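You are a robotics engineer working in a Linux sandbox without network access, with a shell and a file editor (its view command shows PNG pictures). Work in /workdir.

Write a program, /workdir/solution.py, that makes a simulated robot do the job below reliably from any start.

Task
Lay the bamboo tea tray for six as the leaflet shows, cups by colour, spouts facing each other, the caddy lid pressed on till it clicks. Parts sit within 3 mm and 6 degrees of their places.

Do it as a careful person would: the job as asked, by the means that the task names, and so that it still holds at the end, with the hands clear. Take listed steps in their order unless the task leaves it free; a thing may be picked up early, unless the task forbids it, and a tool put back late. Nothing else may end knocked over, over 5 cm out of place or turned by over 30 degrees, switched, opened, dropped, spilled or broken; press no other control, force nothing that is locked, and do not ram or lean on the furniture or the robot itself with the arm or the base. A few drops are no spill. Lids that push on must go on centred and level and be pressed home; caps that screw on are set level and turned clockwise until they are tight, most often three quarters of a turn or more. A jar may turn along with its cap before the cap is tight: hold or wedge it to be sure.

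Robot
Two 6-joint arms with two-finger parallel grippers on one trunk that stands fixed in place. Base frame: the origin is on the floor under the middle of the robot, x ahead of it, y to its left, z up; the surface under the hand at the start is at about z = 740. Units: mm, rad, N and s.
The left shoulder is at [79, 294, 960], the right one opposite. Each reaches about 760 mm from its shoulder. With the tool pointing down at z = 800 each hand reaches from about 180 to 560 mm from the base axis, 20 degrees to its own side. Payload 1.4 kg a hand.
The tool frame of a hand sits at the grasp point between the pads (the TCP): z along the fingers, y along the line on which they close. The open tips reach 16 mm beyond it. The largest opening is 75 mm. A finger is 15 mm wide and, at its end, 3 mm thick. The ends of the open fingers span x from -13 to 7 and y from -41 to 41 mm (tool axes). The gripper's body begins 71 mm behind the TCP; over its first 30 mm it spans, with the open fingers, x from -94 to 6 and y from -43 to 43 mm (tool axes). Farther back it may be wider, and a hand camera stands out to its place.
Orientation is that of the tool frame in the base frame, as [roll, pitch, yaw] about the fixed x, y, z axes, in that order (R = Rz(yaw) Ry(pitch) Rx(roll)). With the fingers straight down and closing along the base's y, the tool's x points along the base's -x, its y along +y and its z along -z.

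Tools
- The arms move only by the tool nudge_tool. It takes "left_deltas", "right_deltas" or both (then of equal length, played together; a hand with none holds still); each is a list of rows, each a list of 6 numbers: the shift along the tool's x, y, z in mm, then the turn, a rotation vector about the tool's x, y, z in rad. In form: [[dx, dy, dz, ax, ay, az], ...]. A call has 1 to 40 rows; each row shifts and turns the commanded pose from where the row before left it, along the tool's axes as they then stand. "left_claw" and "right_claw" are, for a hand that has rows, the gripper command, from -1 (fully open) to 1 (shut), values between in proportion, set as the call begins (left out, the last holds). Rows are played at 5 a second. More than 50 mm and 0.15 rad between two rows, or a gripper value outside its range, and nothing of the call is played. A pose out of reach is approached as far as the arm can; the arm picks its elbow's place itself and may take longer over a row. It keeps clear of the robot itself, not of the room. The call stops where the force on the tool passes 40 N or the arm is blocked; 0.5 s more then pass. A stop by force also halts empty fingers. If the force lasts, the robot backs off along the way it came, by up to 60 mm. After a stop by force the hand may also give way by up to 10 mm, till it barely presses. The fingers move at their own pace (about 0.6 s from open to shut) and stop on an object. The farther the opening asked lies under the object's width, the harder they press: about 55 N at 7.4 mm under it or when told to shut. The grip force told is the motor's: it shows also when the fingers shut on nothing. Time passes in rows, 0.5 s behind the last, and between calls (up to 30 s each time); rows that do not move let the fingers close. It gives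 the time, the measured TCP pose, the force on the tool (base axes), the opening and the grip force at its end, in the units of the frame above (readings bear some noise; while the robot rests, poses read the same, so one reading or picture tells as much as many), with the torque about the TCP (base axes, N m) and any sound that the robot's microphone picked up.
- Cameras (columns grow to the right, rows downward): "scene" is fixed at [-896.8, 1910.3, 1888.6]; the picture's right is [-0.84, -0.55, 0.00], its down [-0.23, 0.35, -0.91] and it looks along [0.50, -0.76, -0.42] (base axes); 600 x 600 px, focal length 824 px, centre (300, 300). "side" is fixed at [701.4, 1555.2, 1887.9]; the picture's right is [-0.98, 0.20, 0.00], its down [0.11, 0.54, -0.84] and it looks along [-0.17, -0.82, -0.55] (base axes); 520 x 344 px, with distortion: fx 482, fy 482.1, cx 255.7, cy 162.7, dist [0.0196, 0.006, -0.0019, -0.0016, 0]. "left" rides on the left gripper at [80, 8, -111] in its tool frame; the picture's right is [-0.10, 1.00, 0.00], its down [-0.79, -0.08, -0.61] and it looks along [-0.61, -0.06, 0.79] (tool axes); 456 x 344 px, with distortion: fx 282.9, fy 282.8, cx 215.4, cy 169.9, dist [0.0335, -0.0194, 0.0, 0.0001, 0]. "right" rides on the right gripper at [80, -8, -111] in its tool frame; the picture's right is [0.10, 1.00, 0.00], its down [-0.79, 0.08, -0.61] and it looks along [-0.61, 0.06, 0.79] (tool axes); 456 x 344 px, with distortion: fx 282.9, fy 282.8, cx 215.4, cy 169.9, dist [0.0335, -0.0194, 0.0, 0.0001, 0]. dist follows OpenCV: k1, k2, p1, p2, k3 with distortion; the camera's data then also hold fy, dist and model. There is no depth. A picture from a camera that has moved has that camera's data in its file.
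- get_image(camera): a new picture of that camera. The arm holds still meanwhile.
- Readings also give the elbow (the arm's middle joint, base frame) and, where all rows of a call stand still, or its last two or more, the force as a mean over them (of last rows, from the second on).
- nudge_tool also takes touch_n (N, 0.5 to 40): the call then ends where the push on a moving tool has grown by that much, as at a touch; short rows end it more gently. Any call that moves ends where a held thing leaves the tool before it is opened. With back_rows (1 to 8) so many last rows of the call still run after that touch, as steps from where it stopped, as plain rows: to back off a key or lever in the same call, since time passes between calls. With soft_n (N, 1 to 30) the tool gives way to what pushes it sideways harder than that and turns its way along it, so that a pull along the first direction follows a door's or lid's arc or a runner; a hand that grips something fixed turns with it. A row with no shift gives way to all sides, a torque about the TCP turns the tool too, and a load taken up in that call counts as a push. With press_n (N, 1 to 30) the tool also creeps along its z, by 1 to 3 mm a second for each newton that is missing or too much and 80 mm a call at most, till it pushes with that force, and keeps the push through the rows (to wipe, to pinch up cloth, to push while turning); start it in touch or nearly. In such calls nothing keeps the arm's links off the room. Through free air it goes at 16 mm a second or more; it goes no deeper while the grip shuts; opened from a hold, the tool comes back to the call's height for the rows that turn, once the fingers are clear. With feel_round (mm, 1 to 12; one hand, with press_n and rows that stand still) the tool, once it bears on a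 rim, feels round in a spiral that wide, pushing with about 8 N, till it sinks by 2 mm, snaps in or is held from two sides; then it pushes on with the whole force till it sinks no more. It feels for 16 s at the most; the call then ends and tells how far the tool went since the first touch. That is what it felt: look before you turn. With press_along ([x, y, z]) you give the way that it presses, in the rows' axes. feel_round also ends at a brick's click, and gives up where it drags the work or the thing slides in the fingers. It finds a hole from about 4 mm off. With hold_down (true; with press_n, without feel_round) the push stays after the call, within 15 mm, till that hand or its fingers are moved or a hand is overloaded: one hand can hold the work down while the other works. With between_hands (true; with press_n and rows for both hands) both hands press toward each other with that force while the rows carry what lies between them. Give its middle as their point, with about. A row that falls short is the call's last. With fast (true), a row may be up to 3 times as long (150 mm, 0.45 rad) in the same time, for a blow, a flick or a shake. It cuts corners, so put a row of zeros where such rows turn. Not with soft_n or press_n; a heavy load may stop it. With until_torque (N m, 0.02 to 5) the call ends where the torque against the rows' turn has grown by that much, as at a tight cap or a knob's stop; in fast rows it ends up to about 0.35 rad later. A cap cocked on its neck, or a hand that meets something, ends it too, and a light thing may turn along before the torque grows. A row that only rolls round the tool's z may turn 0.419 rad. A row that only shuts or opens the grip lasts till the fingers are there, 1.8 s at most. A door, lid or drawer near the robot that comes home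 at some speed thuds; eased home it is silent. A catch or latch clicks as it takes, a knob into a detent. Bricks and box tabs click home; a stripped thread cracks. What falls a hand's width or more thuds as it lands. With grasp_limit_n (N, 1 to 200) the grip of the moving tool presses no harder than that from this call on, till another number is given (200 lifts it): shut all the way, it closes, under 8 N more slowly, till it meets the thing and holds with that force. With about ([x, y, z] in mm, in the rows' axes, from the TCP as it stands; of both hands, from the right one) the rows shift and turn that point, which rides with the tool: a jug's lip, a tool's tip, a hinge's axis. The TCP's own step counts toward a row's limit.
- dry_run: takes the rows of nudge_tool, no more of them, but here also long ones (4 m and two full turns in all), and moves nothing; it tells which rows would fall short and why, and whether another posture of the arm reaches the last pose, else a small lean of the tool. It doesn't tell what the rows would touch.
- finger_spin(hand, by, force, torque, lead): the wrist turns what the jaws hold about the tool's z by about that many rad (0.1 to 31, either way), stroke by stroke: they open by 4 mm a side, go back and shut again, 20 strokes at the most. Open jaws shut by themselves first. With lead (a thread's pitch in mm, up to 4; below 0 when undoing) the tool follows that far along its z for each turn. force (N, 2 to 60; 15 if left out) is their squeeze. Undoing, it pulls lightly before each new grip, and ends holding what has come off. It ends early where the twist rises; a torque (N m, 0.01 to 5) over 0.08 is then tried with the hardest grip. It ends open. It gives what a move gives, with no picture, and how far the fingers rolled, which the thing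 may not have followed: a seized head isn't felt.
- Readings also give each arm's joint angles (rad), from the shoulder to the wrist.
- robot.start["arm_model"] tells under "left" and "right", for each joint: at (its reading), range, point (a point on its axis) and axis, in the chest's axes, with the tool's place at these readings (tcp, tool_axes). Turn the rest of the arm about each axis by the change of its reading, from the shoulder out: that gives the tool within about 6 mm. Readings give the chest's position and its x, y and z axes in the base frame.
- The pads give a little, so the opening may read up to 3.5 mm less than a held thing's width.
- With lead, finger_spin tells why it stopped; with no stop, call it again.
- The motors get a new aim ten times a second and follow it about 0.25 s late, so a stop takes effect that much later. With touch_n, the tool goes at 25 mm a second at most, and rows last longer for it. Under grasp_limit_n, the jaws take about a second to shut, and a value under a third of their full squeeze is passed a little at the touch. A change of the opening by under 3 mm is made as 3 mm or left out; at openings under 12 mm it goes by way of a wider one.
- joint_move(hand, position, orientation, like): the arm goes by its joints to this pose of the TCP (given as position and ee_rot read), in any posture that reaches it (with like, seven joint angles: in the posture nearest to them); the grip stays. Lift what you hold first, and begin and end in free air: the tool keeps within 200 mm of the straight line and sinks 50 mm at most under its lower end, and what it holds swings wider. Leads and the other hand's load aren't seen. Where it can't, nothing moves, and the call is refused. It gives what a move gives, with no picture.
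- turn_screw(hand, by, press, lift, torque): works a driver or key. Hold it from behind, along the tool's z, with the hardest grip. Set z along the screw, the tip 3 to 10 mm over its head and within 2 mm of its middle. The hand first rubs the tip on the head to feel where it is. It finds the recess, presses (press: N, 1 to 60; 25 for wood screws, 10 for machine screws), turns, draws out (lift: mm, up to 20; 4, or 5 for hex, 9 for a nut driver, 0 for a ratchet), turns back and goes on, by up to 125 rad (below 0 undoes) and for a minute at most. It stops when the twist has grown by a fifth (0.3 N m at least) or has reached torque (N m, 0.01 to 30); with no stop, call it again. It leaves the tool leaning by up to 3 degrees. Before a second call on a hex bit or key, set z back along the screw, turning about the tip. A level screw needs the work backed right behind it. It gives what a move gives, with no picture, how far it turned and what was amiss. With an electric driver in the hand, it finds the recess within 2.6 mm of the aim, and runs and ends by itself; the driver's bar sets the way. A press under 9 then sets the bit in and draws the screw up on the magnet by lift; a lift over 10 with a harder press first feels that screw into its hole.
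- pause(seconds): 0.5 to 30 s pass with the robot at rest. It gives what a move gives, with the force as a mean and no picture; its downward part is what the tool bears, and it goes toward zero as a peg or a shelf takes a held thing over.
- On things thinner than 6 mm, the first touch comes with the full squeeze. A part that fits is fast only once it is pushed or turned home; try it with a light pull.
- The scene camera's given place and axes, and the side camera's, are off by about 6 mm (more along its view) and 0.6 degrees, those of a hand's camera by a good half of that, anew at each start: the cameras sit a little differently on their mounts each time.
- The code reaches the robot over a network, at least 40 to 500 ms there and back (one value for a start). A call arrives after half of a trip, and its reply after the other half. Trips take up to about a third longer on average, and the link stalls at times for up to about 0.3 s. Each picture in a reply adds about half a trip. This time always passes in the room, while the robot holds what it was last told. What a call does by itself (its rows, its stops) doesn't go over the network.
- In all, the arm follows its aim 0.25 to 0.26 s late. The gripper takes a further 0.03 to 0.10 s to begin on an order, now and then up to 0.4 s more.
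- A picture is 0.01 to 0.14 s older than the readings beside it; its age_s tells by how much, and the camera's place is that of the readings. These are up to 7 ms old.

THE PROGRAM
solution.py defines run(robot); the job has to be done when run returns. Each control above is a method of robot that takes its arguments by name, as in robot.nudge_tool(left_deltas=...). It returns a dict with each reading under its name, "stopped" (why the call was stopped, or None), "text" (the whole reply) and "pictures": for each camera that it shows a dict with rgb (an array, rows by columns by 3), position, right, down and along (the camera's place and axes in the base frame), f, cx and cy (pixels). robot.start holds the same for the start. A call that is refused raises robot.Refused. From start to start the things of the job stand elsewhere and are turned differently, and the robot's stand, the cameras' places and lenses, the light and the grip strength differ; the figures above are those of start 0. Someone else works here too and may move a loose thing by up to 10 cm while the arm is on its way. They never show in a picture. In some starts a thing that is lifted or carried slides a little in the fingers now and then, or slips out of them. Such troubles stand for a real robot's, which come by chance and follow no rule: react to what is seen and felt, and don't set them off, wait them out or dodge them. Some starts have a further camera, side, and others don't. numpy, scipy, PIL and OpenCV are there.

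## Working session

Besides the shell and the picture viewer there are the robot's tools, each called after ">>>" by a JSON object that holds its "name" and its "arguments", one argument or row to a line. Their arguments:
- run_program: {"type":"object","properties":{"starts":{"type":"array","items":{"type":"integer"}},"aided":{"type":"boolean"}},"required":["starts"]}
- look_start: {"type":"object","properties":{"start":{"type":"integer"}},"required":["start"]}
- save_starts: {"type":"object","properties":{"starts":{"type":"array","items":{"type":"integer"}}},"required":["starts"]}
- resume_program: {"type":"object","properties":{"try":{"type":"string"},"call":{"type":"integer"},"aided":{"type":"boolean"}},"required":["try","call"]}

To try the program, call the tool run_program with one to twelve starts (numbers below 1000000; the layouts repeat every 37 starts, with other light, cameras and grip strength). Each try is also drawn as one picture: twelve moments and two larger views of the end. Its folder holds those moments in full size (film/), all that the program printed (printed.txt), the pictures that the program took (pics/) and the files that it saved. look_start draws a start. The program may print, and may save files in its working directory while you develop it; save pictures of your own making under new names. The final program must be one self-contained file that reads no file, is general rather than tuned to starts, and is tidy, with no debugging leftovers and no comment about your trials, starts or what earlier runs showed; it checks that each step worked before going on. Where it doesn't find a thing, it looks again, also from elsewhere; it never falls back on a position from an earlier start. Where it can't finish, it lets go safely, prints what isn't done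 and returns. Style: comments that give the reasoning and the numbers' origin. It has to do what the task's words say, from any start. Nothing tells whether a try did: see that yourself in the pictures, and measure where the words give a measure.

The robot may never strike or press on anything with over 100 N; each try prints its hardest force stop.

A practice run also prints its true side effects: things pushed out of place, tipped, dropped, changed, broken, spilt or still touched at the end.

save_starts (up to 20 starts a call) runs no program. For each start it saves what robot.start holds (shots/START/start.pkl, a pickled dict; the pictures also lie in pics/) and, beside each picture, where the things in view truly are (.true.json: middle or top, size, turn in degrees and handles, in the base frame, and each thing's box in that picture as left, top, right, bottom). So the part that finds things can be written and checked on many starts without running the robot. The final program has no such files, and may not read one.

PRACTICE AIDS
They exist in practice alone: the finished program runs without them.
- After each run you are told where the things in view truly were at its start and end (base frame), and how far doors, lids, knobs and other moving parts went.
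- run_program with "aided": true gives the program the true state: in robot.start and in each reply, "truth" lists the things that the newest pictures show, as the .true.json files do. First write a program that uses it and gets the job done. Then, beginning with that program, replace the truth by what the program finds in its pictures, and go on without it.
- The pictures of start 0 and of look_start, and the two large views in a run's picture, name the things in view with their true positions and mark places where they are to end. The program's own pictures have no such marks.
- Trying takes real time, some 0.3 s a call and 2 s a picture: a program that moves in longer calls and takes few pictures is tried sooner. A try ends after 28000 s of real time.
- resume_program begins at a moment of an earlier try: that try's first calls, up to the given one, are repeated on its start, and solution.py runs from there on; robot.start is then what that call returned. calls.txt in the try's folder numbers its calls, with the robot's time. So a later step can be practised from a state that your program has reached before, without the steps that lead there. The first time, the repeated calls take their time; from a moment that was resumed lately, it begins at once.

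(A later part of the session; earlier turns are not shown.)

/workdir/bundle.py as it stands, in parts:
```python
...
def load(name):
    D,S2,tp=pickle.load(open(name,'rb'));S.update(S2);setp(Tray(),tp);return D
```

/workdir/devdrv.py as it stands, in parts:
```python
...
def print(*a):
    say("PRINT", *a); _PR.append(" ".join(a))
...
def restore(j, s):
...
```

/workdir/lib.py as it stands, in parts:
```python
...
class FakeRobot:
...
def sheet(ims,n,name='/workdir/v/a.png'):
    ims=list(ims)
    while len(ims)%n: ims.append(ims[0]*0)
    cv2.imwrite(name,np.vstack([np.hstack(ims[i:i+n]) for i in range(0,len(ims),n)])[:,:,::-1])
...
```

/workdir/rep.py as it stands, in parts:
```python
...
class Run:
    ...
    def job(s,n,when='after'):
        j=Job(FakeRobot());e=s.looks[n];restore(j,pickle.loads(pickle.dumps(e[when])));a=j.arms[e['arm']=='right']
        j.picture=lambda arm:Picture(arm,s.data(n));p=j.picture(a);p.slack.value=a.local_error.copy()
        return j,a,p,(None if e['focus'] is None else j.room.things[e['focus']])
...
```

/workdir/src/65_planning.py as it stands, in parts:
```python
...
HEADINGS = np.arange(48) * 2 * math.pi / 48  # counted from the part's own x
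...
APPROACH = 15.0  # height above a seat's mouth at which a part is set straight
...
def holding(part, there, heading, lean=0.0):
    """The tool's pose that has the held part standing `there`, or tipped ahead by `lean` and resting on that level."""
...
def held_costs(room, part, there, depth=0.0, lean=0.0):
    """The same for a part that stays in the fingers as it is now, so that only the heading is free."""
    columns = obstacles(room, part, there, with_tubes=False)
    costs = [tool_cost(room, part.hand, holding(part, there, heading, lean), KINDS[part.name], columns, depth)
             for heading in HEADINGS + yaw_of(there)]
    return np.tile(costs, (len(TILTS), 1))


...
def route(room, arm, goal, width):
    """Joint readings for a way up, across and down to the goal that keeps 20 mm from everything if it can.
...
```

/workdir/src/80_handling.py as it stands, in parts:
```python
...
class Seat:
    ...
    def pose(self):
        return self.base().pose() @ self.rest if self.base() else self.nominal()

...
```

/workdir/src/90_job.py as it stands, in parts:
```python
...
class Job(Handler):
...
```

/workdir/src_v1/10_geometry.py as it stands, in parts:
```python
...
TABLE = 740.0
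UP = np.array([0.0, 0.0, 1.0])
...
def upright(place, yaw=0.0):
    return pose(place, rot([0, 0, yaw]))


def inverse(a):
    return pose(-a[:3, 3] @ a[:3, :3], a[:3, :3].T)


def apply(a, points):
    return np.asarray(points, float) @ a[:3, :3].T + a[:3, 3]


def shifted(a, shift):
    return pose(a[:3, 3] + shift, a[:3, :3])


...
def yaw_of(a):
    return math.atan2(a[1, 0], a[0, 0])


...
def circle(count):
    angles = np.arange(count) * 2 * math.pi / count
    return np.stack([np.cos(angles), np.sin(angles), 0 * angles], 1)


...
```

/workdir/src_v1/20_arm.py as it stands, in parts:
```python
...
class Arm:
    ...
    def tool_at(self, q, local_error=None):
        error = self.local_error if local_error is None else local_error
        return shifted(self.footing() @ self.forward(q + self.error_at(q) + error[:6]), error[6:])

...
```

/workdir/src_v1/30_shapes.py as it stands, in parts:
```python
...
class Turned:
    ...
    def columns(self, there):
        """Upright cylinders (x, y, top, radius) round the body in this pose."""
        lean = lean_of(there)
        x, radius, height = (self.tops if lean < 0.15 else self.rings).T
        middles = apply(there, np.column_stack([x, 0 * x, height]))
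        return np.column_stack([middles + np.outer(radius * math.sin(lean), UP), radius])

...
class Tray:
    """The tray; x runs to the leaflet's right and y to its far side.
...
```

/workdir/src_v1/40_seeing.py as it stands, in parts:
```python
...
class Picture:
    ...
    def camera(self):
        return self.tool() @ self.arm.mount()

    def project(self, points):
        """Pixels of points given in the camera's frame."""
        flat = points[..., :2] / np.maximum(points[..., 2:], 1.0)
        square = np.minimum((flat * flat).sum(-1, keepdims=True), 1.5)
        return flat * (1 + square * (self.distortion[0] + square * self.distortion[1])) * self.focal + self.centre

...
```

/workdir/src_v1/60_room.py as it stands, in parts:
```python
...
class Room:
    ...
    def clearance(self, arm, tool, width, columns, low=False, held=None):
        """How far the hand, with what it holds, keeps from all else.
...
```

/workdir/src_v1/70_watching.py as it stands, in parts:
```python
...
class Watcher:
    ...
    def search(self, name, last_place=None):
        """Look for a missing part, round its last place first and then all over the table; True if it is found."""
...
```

```bash
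cd /workdir && awk '$1>=464 && $1<=537' runs/044_start24/dev.txt | grep -v "  pot" | cut -c1-190; echo; awk '$1>=528 && $1<=650' runs/044_start61/dev.txt | grep -v "  pot" | cut -c1-190
```

```text
 464.3 #232   grip 0 -> 14.4 force [-3.4  0.   1.8]
 466.4 #233   move 7 sh 1.38 steer err [-2.2 -1.1 -5.4] turn 9
 466.4 #233 PLAN teapot lid [785.6 185.2 772.1] held left cost 6.3 tilt -0.30 via [ 425.3 -100.4  762. ] lean 0.00 
 484.5 #234   move 22 sh 0.56 steer err [ 1.2  2.2 -2.5] turn 11
 484.5 #235   look tool[-1.9  2.  -2.1] held[-2.4 -1.8 -0.3][-1.5  1.1  0.3] sup 49/91 tray 207/251 
 487.7 #236   move 8 sh 0.83 steer err [-1.1  1.3 -4. ] turn 16
 489.0 #237   move 3 sh 0.85 step err [-0.7  0.9 -0.5] turn 8
 490.2 #238   move 2 sh 0.86 step err [1.5 1.  2.2] turn 8
 491.3 #239   move 2 sh 0.87 step err [2.8 1.1 5.3] turn 15
 492.4 #240   move 2 sh 0.88 step err [3.8 0.9 8.4] turn 23
 492.4 #240   lower 4.0
 493.8 #241   move 3 sh 0.90 step err [ 7.4  0.6 13.3] turn 45
 493.8 #241   lower 8.7
 494.9 #242   grip 26 -> 26.3 force [-1.1  0.4  1.3]
 497.1 #243   move 7 sh 0.73 steer err [ 1.8 -0.4  6.6] turn 19
 497.1 #244   look tool[-1.6  1.2 -0.9] focus[-0.  -0.4  0. ] sup 24/118 tray 202/307 ['teapot lid']
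 504.2 #245   move 27 sh -0.11 steer err [ 0.3 -0.1 -1.3] turn 6
 508.1 #246   move 15 sh 0.32 steer err [-0.2  1.3 -0.6] turn 5
 508.1 #247   look tool[ 0.1 -0.2  0.6] tray 298/374 
 511.7 #248   move 10 sh 0.37 steer err [-1.   0.9 -1.4] turn 6
 511.7 #249   look tool[ 0.2 -0.8 -0.1] tray 268/357 
 516.8 #250   move 17 sh 0.42 steer err [-0.4  1.  -0.6] turn 7
 516.8 #251   look tool[-0.3  0.2 -0.1] tray 336/429 
 516.8 #251 EXAMINED teapot lid True [ 431.  -105.5  762. ] -> [ 428.4 -104.   762. ] lean 0
 516.8 #251 PLAN teapot lid [ 428.4 -104.   762. ]  left cost 1.4 tilt 0.50  
 523.1 #252   move 16 sh -0.19 steer err [-2.   0.6 -0.1] turn 2
 528.5 #253   move 23 sh 0.85 steer err [-0.4  0.1  1.1] turn 6
 528.5 #254   look tool[ 0.2 -0.2  0.4] focus[-0.3 -1.9 -0. ] sup 41/67 tray 326/415 
 532.6 #255   move 12 sh 0.90 hop err [-0.5  1.  -1.3] turn 4
 533.9 #256   move 3 sh 0.91 step err [0.4 0.9 1.6] turn 3
 535.1 #257   move 2 sh 0.92 step err [-0.   0.6  1.1] turn 2
 536.0 #258   move 1 sh 0.92 step err [0.3 0.5 0.9] turn 2
 536.0 #258   lower -0.2

 528.2 #211   move 7 sh 1.36 steer err [-2.8 -2.2 -7.7] turn 14
 528.2 #211 PLAN teapot lid [776.5 162.5 770.2] held left cost 6.0 tilt -0.30 via [ 425.2 -100.3  762. ] lean 0.00 
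 545.3 #212   move 22 sh 0.52 steer err [-3.3  1.3  0.1] turn 19
 545.3 #213   look tool[-0.6  2.  -1.8] held[2.7 0.9 1.7][-1.3  1.1  0.3] sup 61/92 tray 158/245 
 549.2 #214   move 8 sh 0.74 steer err [ 6.9 -0.6 17.1] turn 49
 551.0 #215   move 4 sh 0.81 step err [ 4.  -0.2  6.2] turn 28
 552.3 #216   move 2 sh 0.82 step err [ 4.8 -0.5  8.9] turn 37
 553.7 #217   move 2 sh 0.83 step err [ 6.1 -0.5 11.7] turn 47
 555.1 #218   move 2 sh 0.84 step err [ 7.8 -0.5 15. ] turn 57
 556.5 #219   move 2 sh 0.85 step err [ 9.6 -0.8 17.3] turn 67
 557.9 #220   move 2 sh 0.86 step err [10.7 -1.  19.9] turn 77
 559.3 #221   move 2 sh 0.86 step err [11.7 -1.1 22.3] turn 83
 560.7 #222   move 2 sh 0.87 step err [12.5 -1.3 24.4] turn 89
 562.1 #223   move 2 sh 0.88 step err [13.6 -1.4 26.6] turn 96
 563.5 #224   move 2 sh 0.88 step err [14.5 -1.8 28.4] turn 104
 563.5 #224   lower 1.7
 565.1 #225   move 3 sh 0.90 step err [17.3 -1.3 33.2] turn 119
 565.1 #225   lower 6.2
 566.6 #226   grip 27 -> 26.3 force [-0.3  1.1  4.6]
 569.0 #227   move 7 sh 0.77 steer err [-4.9  1.3 -9.4] turn 27
 569.0 #228   look tool[-1.3  1.1 -1.7] focus[ 0.1 -0.9 -0. ] sup 24/101 tray 187/399 ['teapot lid']
 577.0 #229   move 27 sh -0.11 steer err [-1.3 -0.3  2.3] turn 8
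 581.1 #230   move 15 sh 0.33 steer err [-0.4  1.3 -2.3] turn 10
 581.1 #231   look tool[-0.2 -0.4  0.7] tray 210/375 
 585.3 #232   move 10 sh 0.38 steer err [-1.8 -0.2 -3.5] turn 16
 585.3 #233   look tool[ 0.3 -0.5 -0.4] tray 194/381 
 590.9 #234   move 17 sh 0.43 steer err [-0.9 -0.7 -1.4] turn 8
 590.9 #235   look tool[-0.6 -0.   0.3] tray 191/381 
 590.9 #235 EXAMINED teapot lid True [ 436.6 -114.6  762. ] -> [ 443.  -127.8  762. ] lean 0
 590.9 #235 PLAN teapot lid [ 443.  -127.8  762. ]  left cost 1.4 tilt 0.50  
 598.1 #236   move 16 sh -0.18 steer err [-1.  -0.3 -2.3] turn 4
 603.8 #237   move 23 sh 1.01 steer err [-0.3  2.4 -2.6] turn 12
 603.8 #238   look tool[ 1.  -0.5  0.9] focus[ 0.6 -1.7 -0. ] sup 41/67 tray 150/369 ['caddy']
 603.8 #238 PRINT Trying again, as the caddy is not where it was.
 611.4 #239   move 23 sh -0.12 steer err [-0.3 -0.4  5.5] turn 9
 616.1 #240   move 18 sh 0.55 steer err [-1.1  0.4 -0.1] turn 2
 616.1 #241   look tool[ 0.1 -0.3  0.1] tray 43/175 ['tray']
 620.7 #242   move 10 sh 0.61 steer err [-1.6  0.1 -1.1] turn 7
 620.7 #243   look tool[-0.2  0.4 -0.1] tray 141/306 
 626.3 #244   move 17 sh 0.66 steer err [-1.3  0.  -1. ] turn 6
 626.3 #245   look tool[-0.4 -0.6 -0.7] tray 2/136 ['tray']
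 626.3 #245 PRINT Trying again, as the tray is not where it was.
 632.2 #246   move 18 sh 0.29 steer err [-0.3  0.7 -1.2] turn 9
 632.2 #247   look tool[ 0.1 -0.7  0.2] tray 184/336 ['caddy']
 632.2 #247 TRAY [-0.8  1.3 -0. ] 0.0
 638.1 #248   move 13 sh 0.55 steer err [-0.5 -1.5 -0.6] turn 4
 638.1 #249   look tool[-0.5  0.1  0.6] tray 35/171 ['tray']
 642.7 #250   move 10 sh 0.61 steer err [-1.1  0.1 -1.1] turn 7
 642.7 #251   look tool[ 0.2 -0.5 -0.5] tray 140/304 
 648.6 #252   move 17 sh 0.66 steer err [-1.8  0.2 -1.9] turn 7
 648.6 #253   look tool[-0.2  0.  -0.5] tray 2/137 ['tray']
 648.6 #253 PRINT Trying again, as the tray is not where it was.
```

View /workdir/runs/044_start61/film.png

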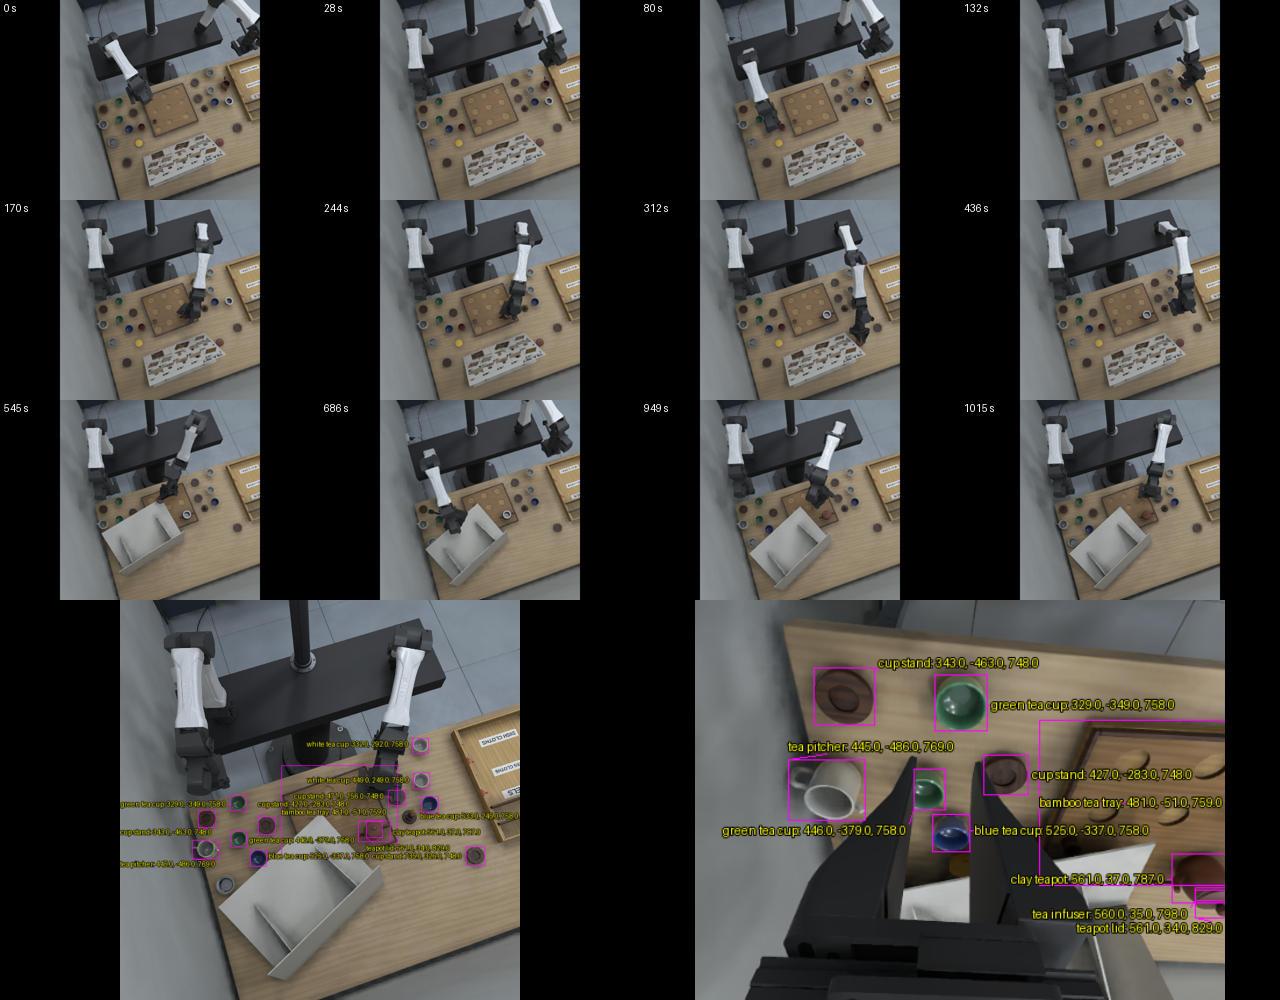

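```bash
cd /workdir && ls runs/044_start24/film | head -30; cat > k5.py <<'E'
import cv2,glob,sys,numpy as np
ims=[]
for d in sorted(sum([glob.glob(f'runs/{r}_start*') for r in sys.argv[1:]],[])):
    f=cv2.imread(d+'/film.png');a=f[0:200,60:260];b=f[400:600,1020:1220]
    im=np.hstack([a,b]);cv2.putText(im,d[5:],(4,14),0,.5,(0,255,255),1);ims.append(im)
while len(ims)%4: ims.append(ims[0]*0)
cv2.imwrite('v/k5.png',np.vstack([np.hstack(ims[i:i+4]) for i in range(0,len(ims),4)]))
E
python3 k5.py 040 043 044
```

```text
00_0s.png
01_24s.png
02_60s.png
03_83s.png
04_138s.png
05_173s.png
06_204s.png
07_255s.png
08_302s.png
09_379s.png
10_464s.png
11_569s.png
```

View /workdir/v/k5.png

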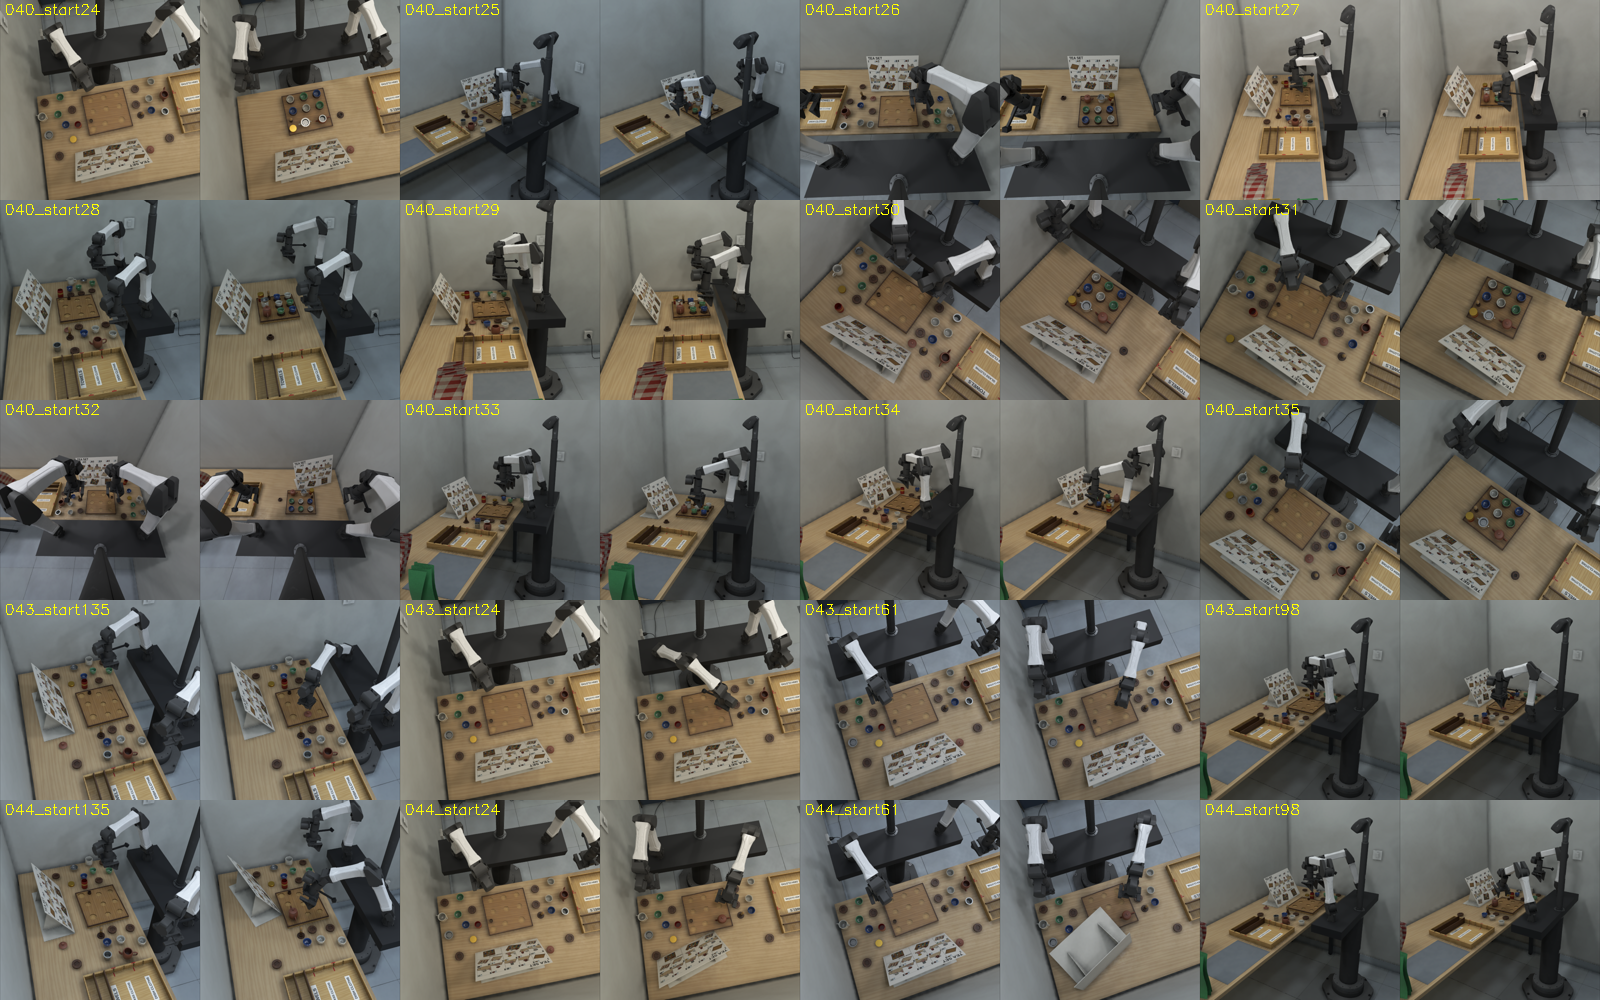

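```bash
cd /workdir && cat > k6.py <<'E'
from rep import *
for name in ('044_start24','044_start61','044_start98','043_start24'):
    L=pickle.load(open(f'runs/{name}/log.pkl','rb'))
    e=[e for e in L if e['kind']=='fill' and e['before']['arms'][0]['holds'] is not None][0]
    j=Job(FakeRobot());restore(j,e['before']);arm=j.arms[0];part=arm.holds;room=j.room
    import re
    t=open(f'runs/{name}/dev.txt').read();spot=[float(x) for x in re.search(r'held left.*via \[(.*?)\]',t).group(1).split()]
    spot=upright(spot);c=held_costs(room,part,spot)[0];h=HEADINGS[c.argmin()]
    goal=shifted(holding(part,spot,h),APPROACH*UP)
    arm.local_error=np.zeros(9)
    w=route(room,arm,goal,arm.width)
    print(name,'leaflet',room.leaflet[:2,3],round(yaw_of(room.leaflet),2),len(w))
    for q in w[:14]:
        tool=arm.tool_at(q);p=part.pose(tool)
        print('  ',q,tool[:3,3].round(),'lid(behind,across,z)',apply(inverse(room.leaflet),p[:3,3]).round(),'gap %.0f'%room.clearance(arm,tool,arm.width,room.columns(),held=part))
E
python3 k6.py; python3 - <<'E'
import cv2,numpy as np
a=cv2.imread('/workdir/runs/040_start28/film/'+sorted(__import__('os').listdir('/workdir/runs/040_start28/film'))[-1]);print(a.shape)
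b=cv2.imread('/workdir/runs/044_start24/film/10_464s.png');c=cv2.imread('/workdir/runs/044_start24/film/11_569s.png')
cv2.imwrite('/workdir/v/k6.png',np.hstack([a,b,c]))
E
```

```text
044_start24 leaflet [ 708. -100.] 0.03 22
   [-0.15  1.36  0.8  -0.2   0.18 -0.86] [781. 191. 810.] lid(behind,across,z) [ 86. 285.  40.] gap 24
   [-0.15  1.33  0.81 -0.18  0.18 -0.86] [781. 191. 823.] lid(behind,across,z) [ 86. 285.  53.] gap 24
   [-0.15  1.29  0.81 -0.14  0.18 -0.86] [781. 191. 843.] lid(behind,across,z) [ 86. 285.  73.] gap 43
   [-0.15  1.25  0.8  -0.1   0.18 -0.86] [781. 191. 863.] lid(behind,across,z) [ 86. 285.  93.] gap 48
   [-0.15  1.23  0.79 -0.07  0.18 -0.86] [781. 191. 876.] lid(behind,across,z) [ 86. 285. 106.] gap 48
   [-0.15  1.23  0.78 -0.06  0.18 -0.86] [781. 191. 881.] lid(behind,across,z) [ 86. 285. 111.] gap 48
   [-0.16  1.22  0.8  -0.07  0.18 -0.86] [778. 184. 881.] lid(behind,across,z) [ 83. 278. 111.] gap 41
   [-0.18  1.19  0.85 -0.09  0.17 -0.86] [771. 166. 881.] lid(behind,across,z) [ 75. 261. 111.] gap 24
   [-0.22  1.15  0.94 -0.14  0.16 -0.85] [759. 139. 881.] lid(behind,across,z) [ 62. 234. 111.] gap 30
   [-0.26  1.1   1.04 -0.19  0.14 -0.85] [740. 106. 882.] lid(behind,across,z) [ 42. 201. 112.] gap 26
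   [-0.31  1.05  1.14 -0.25  0.13 -0.84] [719.  76. 882.] lid(behind,across,z) [ 20. 171. 112.] gap 26
   [-0.36  0.99  1.25 -0.3   0.11 -0.84] [695.  47. 882.] lid(behind,across,z) [ -5. 142. 112.] gap 26
   [-0.41  0.94  1.35 -0.35  0.1  -0.84] [669.  20. 882.] lid(behind,across,z) [-32. 116. 112.] gap 26
   [-0.45  0.89  1.45 -0.41  0.08 -0.83] [641.  -4. 882.] lid(behind,across,z) [-61.  93. 112.] gap 26
044_start61 leaflet [708. -96.] 0.03 22
   [-0.19  1.34  0.8  -0.15  0.18 -0.77] [771. 167. 812.] lid(behind,across,z) [ 77. 257.  40.] gap 10
   [-0.19  1.31  0.8  -0.13  0.18 -0.77] [771. 167. 824.] lid(behind,across,z) [ 77. 257.  53.] gap 20
   [-0.18  1.27  0.8  -0.09  0.18 -0.77] [771. 167. 844.] lid(behind,across,z) [ 77. 257.  73.] gap 20
   [-0.18  1.24  0.78 -0.04  0.18 -0.77] [771. 167. 864.] lid(behind,across,z) [ 77. 257.  93.] gap 20
   [-0.18  1.22  0.77 -0.01  0.18 -0.77] [771. 167. 877.] lid(behind,across,z) [ 77. 257. 105.] gap 20
   [-0.18  1.21  0.76  0.01  0.18 -0.77] [771. 167. 882.] lid(behind,across,z) [ 77. 257. 110.] gap 21
   [-0.19  1.2   0.78 -0.    0.18 -0.77] [769. 160. 882.] lid(behind,across,z) [ 74. 251. 111.] gap 23
   [-0.22  1.18  0.83 -0.03  0.18 -0.77] [761. 144. 882.] lid(behind,across,z) [ 66. 234. 111.] gap 27
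   [-0.25  1.14  0.92 -0.07  0.17 -0.76] [748. 118. 883.] lid(behind,across,z) [ 52. 209. 112.] gap 27
   [-0.3   1.08  1.02 -0.12  0.16 -0.76] [730.  88. 884.] lid(behind,across,z) [ 32. 179. 112.] gap 27
   [-0.35  1.03  1.12 -0.18  0.14 -0.76] [708.  60. 884.] lid(behind,across,z) [ 10. 151. 113.] gap 27
   [-0.39  0.98  1.23 -0.23  0.13 -0.75] [685.  33. 885.] lid(behind,across,z) [-14. 125. 113.] gap 28
   [-0.44  0.92  1.33 -0.28  0.12 -0.75] [659.   8. 885.] lid(behind,across,z) [-41. 101. 114.] gap 28
   [-0.48  0.87  1.43 -0.33  0.11 -0.74] [632. -14. 885.] lid(behind,across,z) [-69.  79. 114.] gap 32
044_start98 leaflet [708. -96.] 0.03 21
   [-0.17  1.31  0.83 -0.16 -0.18  0.89] [772. 183. 819.] lid(behind,across,z) [ 82. 279.  44.] gap 32
   [-0.17  1.28  0.83 -0.13 -0.18  0.89] [772. 183. 830.] lid(behind,across,z) [ 82. 279.  56.] gap 39
   [-0.17  1.25  0.83 -0.09 -0.18  0.89] [772. 183. 849.] lid(behind,across,z) [ 82. 279.  75.] gap 42
   [-0.17  1.22  0.81 -0.05 -0.18  0.89] [772. 183. 868.] lid(behind,across,z) [ 82. 279.  94.] gap 42
   [-0.17  1.2   0.8  -0.01 -0.18  0.89] [772. 183. 880.] lid(behind,across,z) [ 82. 279. 106.] gap 42
   [-0.17  1.19  0.79 -0.   -0.18  0.89] [772. 183. 885.] lid(behind,across,z) [ 82. 279. 110.] gap 42
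   [-0.18  1.18  0.81 -0.01 -0.16  0.88] [769. 176. 884.] lid(behind,across,z) [ 78. 272. 110.] gap 35
   [-0.22  1.15  0.86 -0.02 -0.12  0.86] [759. 159. 883.] lid(behind,across,z) [ 68. 255. 109.] gap 26
   [-0.27  1.11  0.94 -0.04 -0.05  0.82] [743. 133. 882.] lid(behind,across,z) [ 50. 230. 107.] gap 35
   [-0.34  1.05  1.04 -0.06  0.04  0.76] [719. 103. 880.] lid(behind,across,z) [ 24. 201. 105.] gap 33
   [-0.41  0.99  1.14 -0.09  0.13  0.71] [692.  75. 879.] lid(behind,across,z) [ -4. 174. 104.] gap 19
   [-0.48  0.94  1.24 -0.11  0.21  0.66] [663.  51. 878.] lid(behind,across,z) [-34. 152. 103.] gap 21
   [-0.55  0.88  1.34 -0.13  0.3   0.61] [632.  31. 878.] lid(behind,across,z) [-66. 132. 103.] gap 31
   [-0.62  0.82  1.44 -0.16  0.38  0.56] [599.  14. 878.] lid(behind,across,z) [-99. 117. 103.] gap 21
043_start24 leaflet [708. -96.] 0.03 22
   [-0.16  1.35  0.79 -0.15  0.18 -0.82] [774. 184. 805.] lid(behind,across,z) [ 80. 264.  39.] gap 15
   [-0.16  1.32  0.8  -0.12  0.18 -0.82] [774. 184. 819.] lid(behind,across,z) [ 80. 264.  53.] gap 22
   [-0.16  1.28  0.79 -0.08  0.18 -0.82] [774. 184. 842.] lid(behind,across,z) [ 80. 264.  75.] gap 30
   [-0.16  1.24  0.78 -0.02  0.18 -0.82] [774. 184. 864.] lid(behind,across,z) [ 80. 264.  97.] gap 30
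   [-0.16  1.22  0.76  0.01  0.18 -0.82] [774. 184. 878.] lid(behind,across,z) [ 80. 264. 111.] gap 30
   [-0.16  1.21  0.75  0.03  0.18 -0.82] [774. 184. 884.] lid(behind,across,z) [ 80. 264. 117.] gap 30
   [-0.17  1.2   0.77  0.02  0.18 -0.81] [771. 178. 885.] lid(behind,across,z) [ 77. 258. 118.] gap 24
   [-0.19  1.17  0.83  0.    0.19 -0.8 ] [763. 164. 886.] lid(behind,across,z) [ 68. 244. 119.] gap 26
   [-0.23  1.11  0.92 -0.03  0.2  -0.77] [749. 141. 888.] lid(behind,across,z) [ 52. 223. 121.] gap 39
   [-0.28  1.04  1.04 -0.06  0.21 -0.74] [729. 115. 891.] lid(behind,across,z) [ 31. 198. 123.] gap 56
   [-0.32  0.97  1.15 -0.1   0.22 -0.71] [706.  91. 893.] lid(behind,across,z) [  7. 175. 124.] gap 71
   [-0.37  0.91  1.26 -0.14  0.23 -0.68] [681.  69. 894.] lid(behind,across,z) [-19. 155. 125.] gap 73
   [-0.42  0.84  1.38 -0.18  0.24 -0.65] [655.  49. 895.] lid(behind,across,z) [-47. 137. 126.] gap 75
   [-0.47  0.77  1.49 -0.21  0.25 -0.62] [626.  32. 896.] lid(behind,across,z) [-77. 122. 126.] gap 78
(400, 640, 3)
```

View /workdir/v/k6.png

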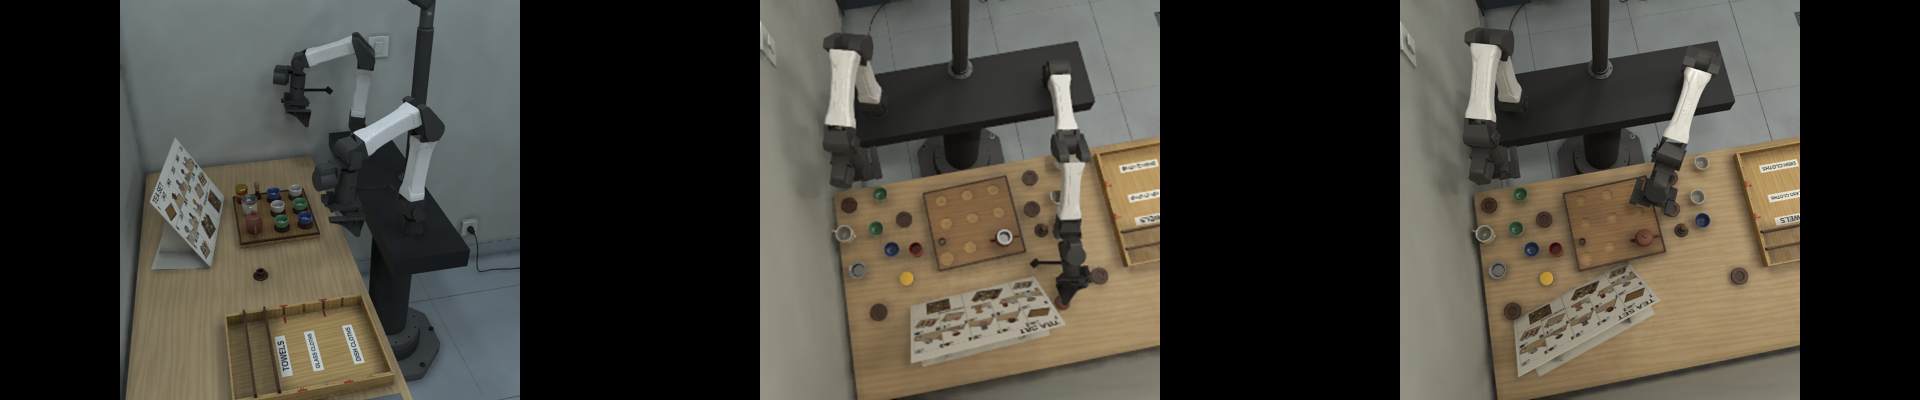

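```bash
cd /workdir && cat > k7.py <<'E'
from rep import *
ims=[]
for name,n in (('043_start24',58),('043_start61',56),('043_start98',62),('043_start135',70),('043_start135',57),('043_start135',75)):
    r=Run(name);j,a,p,f=r.job(n);L=j.room.leaflet;im=cv2.resize(p.rgb,None,fx=1.4,fy=1.4)
    for deg,col in ((45,(255,0,0)),(55,(0,255,0)),(65,(0,0,255))):
        t=math.radians(deg)
        for ac in (-210,210):
            pts=apply(L,[[s*math.cos(t),ac,s*math.sin(t)] for s in np.arange(0,321,20)])
            c=apply(inverse(p.camera()),pts);px=p.project(c[c[:,2]>20])*1.4
            for u in px:
                if abs(u).max()<2000: cv2.circle(im,tuple(u.round().astype(int).tolist()),2,col,-1)
    ims.append(im[::-1,::-1][120:])
sheet(ims,3,'v/k7.png')
E
python3 k7.py
```

```text
(no output)
```

View /workdir/v/k7.png

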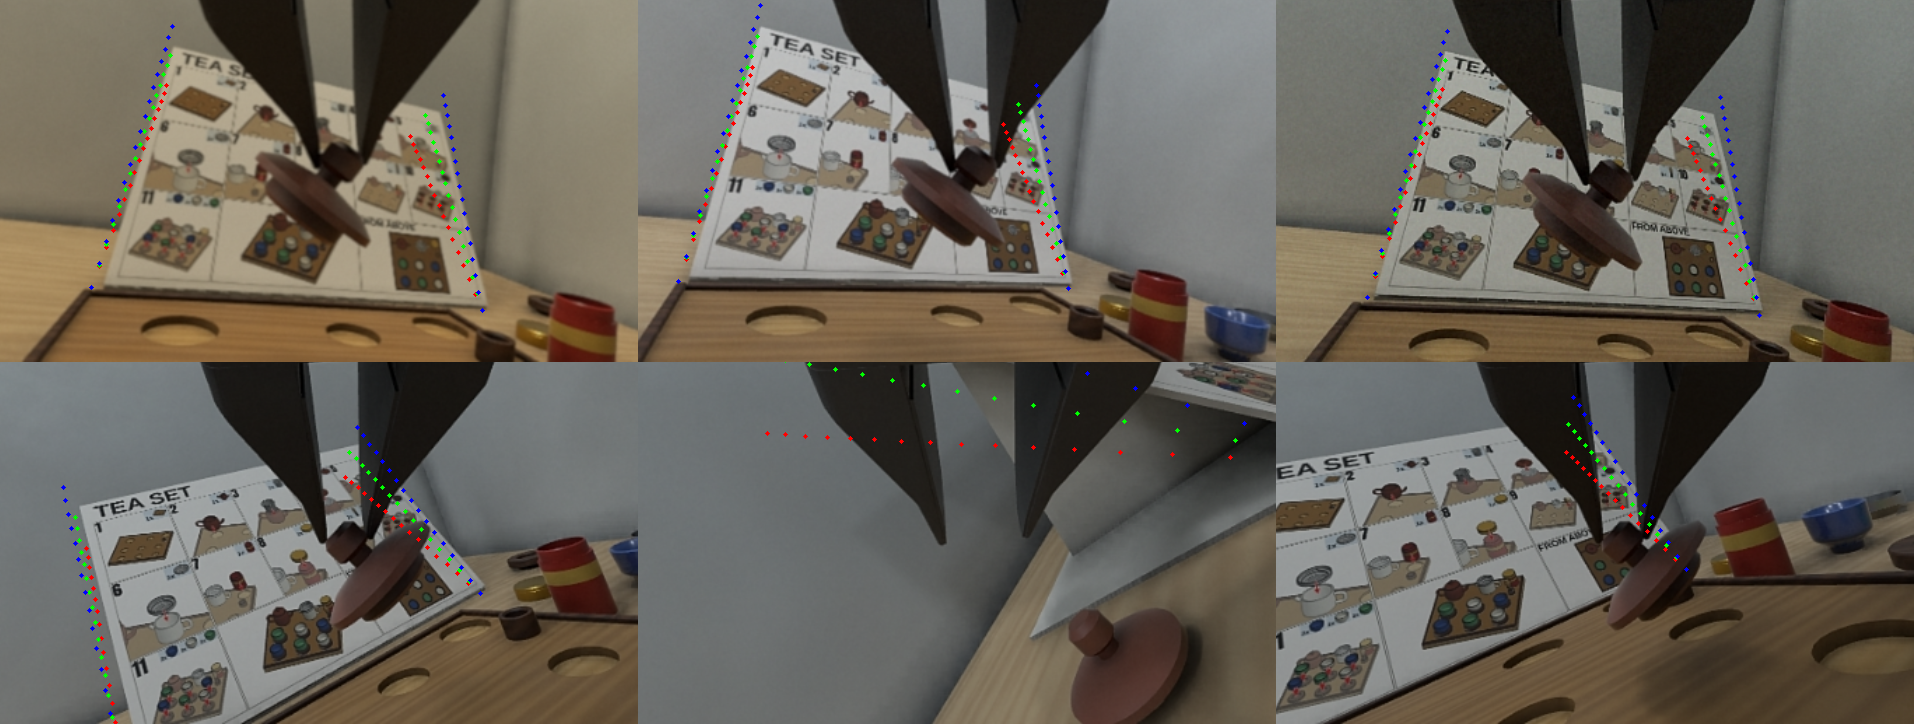

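```bash
cd /workdir && nproc && cat > k8.py <<'E'
from rep import *
from scipy.optimize import least_squares
obs=[]
for name,n,c in (('043_start24',58,dict(TL=(172,47),BL=(104,287),BR=(487,307),TR=(440,112))),('043_start61',56,dict(TL=(123,27),BL=(52,278),BR=(432,283),TR=(390,95))),('043_start98',62,dict(TL=(171,52),BL=(100,296),BR=(485,312),TR=(438,114))),('043_start135',70,dict(TL=(80,143),BR=(484,226),TR=(358,82)))):
    j,a,p,f=Run(name).job(n)
    for k,(X,Y) in c.items(): obs.append((p,k,np.array([(637-X)/1.4,(481-Y-120)/1.4])))
def res(v):
    x,y,yaw,t,ln,hw=v;L=upright([x,y,TABLE+4],yaw);out=[]
    for p,k,u in obs:
        s=ln*(k[0]=='T');P=apply(L,[s*math.cos(t),hw*(1 if k[1]=='L' else -1),s*math.sin(t)])
        out+=list(p.project(apply(inverse(p.camera()),P))-u)
    return out
r=least_squares(res,[708,-100,.03,1,300,210]);print(r.x,np.degrees(r.x[3]),np.std(r.fun))
r=least_squares(lambda v:res([*v,210]),[708,-100,.03,1,300]);print(r.x,np.degrees(r.x[3]),np.std(r.fun))
LAY=pickle.load(open('layouts.pkl','rb'))
for l in LAY:
    j=Job(FakeRobot());restore(j,LAY[l]);T=j.room.tray.pose()
    print(l,round(max(apply(inverse(j.room.leaflet),apply(T,[x,y,0]))[0] for x,y,_ in Tray.RECESSES)),end='; ')
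E
python3 k8.py; grep -n -i "leaflet" src/6*.py src/7*.py | cut -c1-170
```

```text
2
[ 703.9  -104.01    0.05    1.05  303.04  207.78] 59.8846599070257 1.2886829382498302
[ 706.62 -105.76    0.05    1.04  305.26] 59.602849289652795 1.3395401655555277
17 -108; 14 -167; 12 -103; 10 -106; 7 -128; 4 -122; 16 -103; 9 -131; 5 -115; 3 -151; 2 -99; 1 -154; 8 -134; 23 -103; 22 -134; 21 -115; 20 -91; 19 -105; 18 -115; 15 -139; 13 -149; 6 -105; 11 -117; 0 -162; 24 -124; 61 -124; src/60_room.py:17:    LEAFLET = 212.0  # half its width; it leans back by 45 degrees
src/60_room.py:29:        """Find the table's edges, the organiser and the leaflet by their colours."""
src/60_room.py:42:        # The leaflet's foot is a white strip with bare table before and beside it.
src/60_room.py:48:            strip = (np.abs(behind - 10) < 10) & (np.abs(across) < self.LEAFLET)
src/60_room.py:49:            template = np.float32(2 * strip) - ((behind > -12) & (behind < 20) & (np.abs(across) < self.LEAFLET + 30))
src/60_room.py:52:        self.leaflet = max(trials, key=lambda trial: trial[0])[1]
src/60_room.py:80:        """How far these points are from the table's edges, the organiser and the leaflet; below zero beyond them."""
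src/60_room.py:81:        (x, y, _), (behind, across, _) = points.T, apply(inverse(self.leaflet), points).T
src/60_room.py:82:        leaflet = np.maximum(-behind, np.abs(across) - self.LEAFLET)
src/60_room.py:83:        return np.min([x - self.near, self.FAR - x, y - self.right, self.left - y, leaflet], axis=0).T
src/60_room.py:118:        behind, across, _ = apply(inverse(self.leaflet), balls[:, :3]).T
src/60_room.py:119:        leaflet = np.maximum((z - TABLE - behind) / math.sqrt(2), np.abs(across) - self.LEAFLET) - radius
src/60_room.py:121:        return np.min([things, tray, leaflet, robot, np.where(may_sink, np.inf, under),
src/65_planning.py:251:        # An arch of the shoulder lifts the hand and draws it in, away from the wall and the leaflet.
src/70_watching.py:252:        # The leaflet's print can mimic over half of an outline, so a new place needs more evidence.
```

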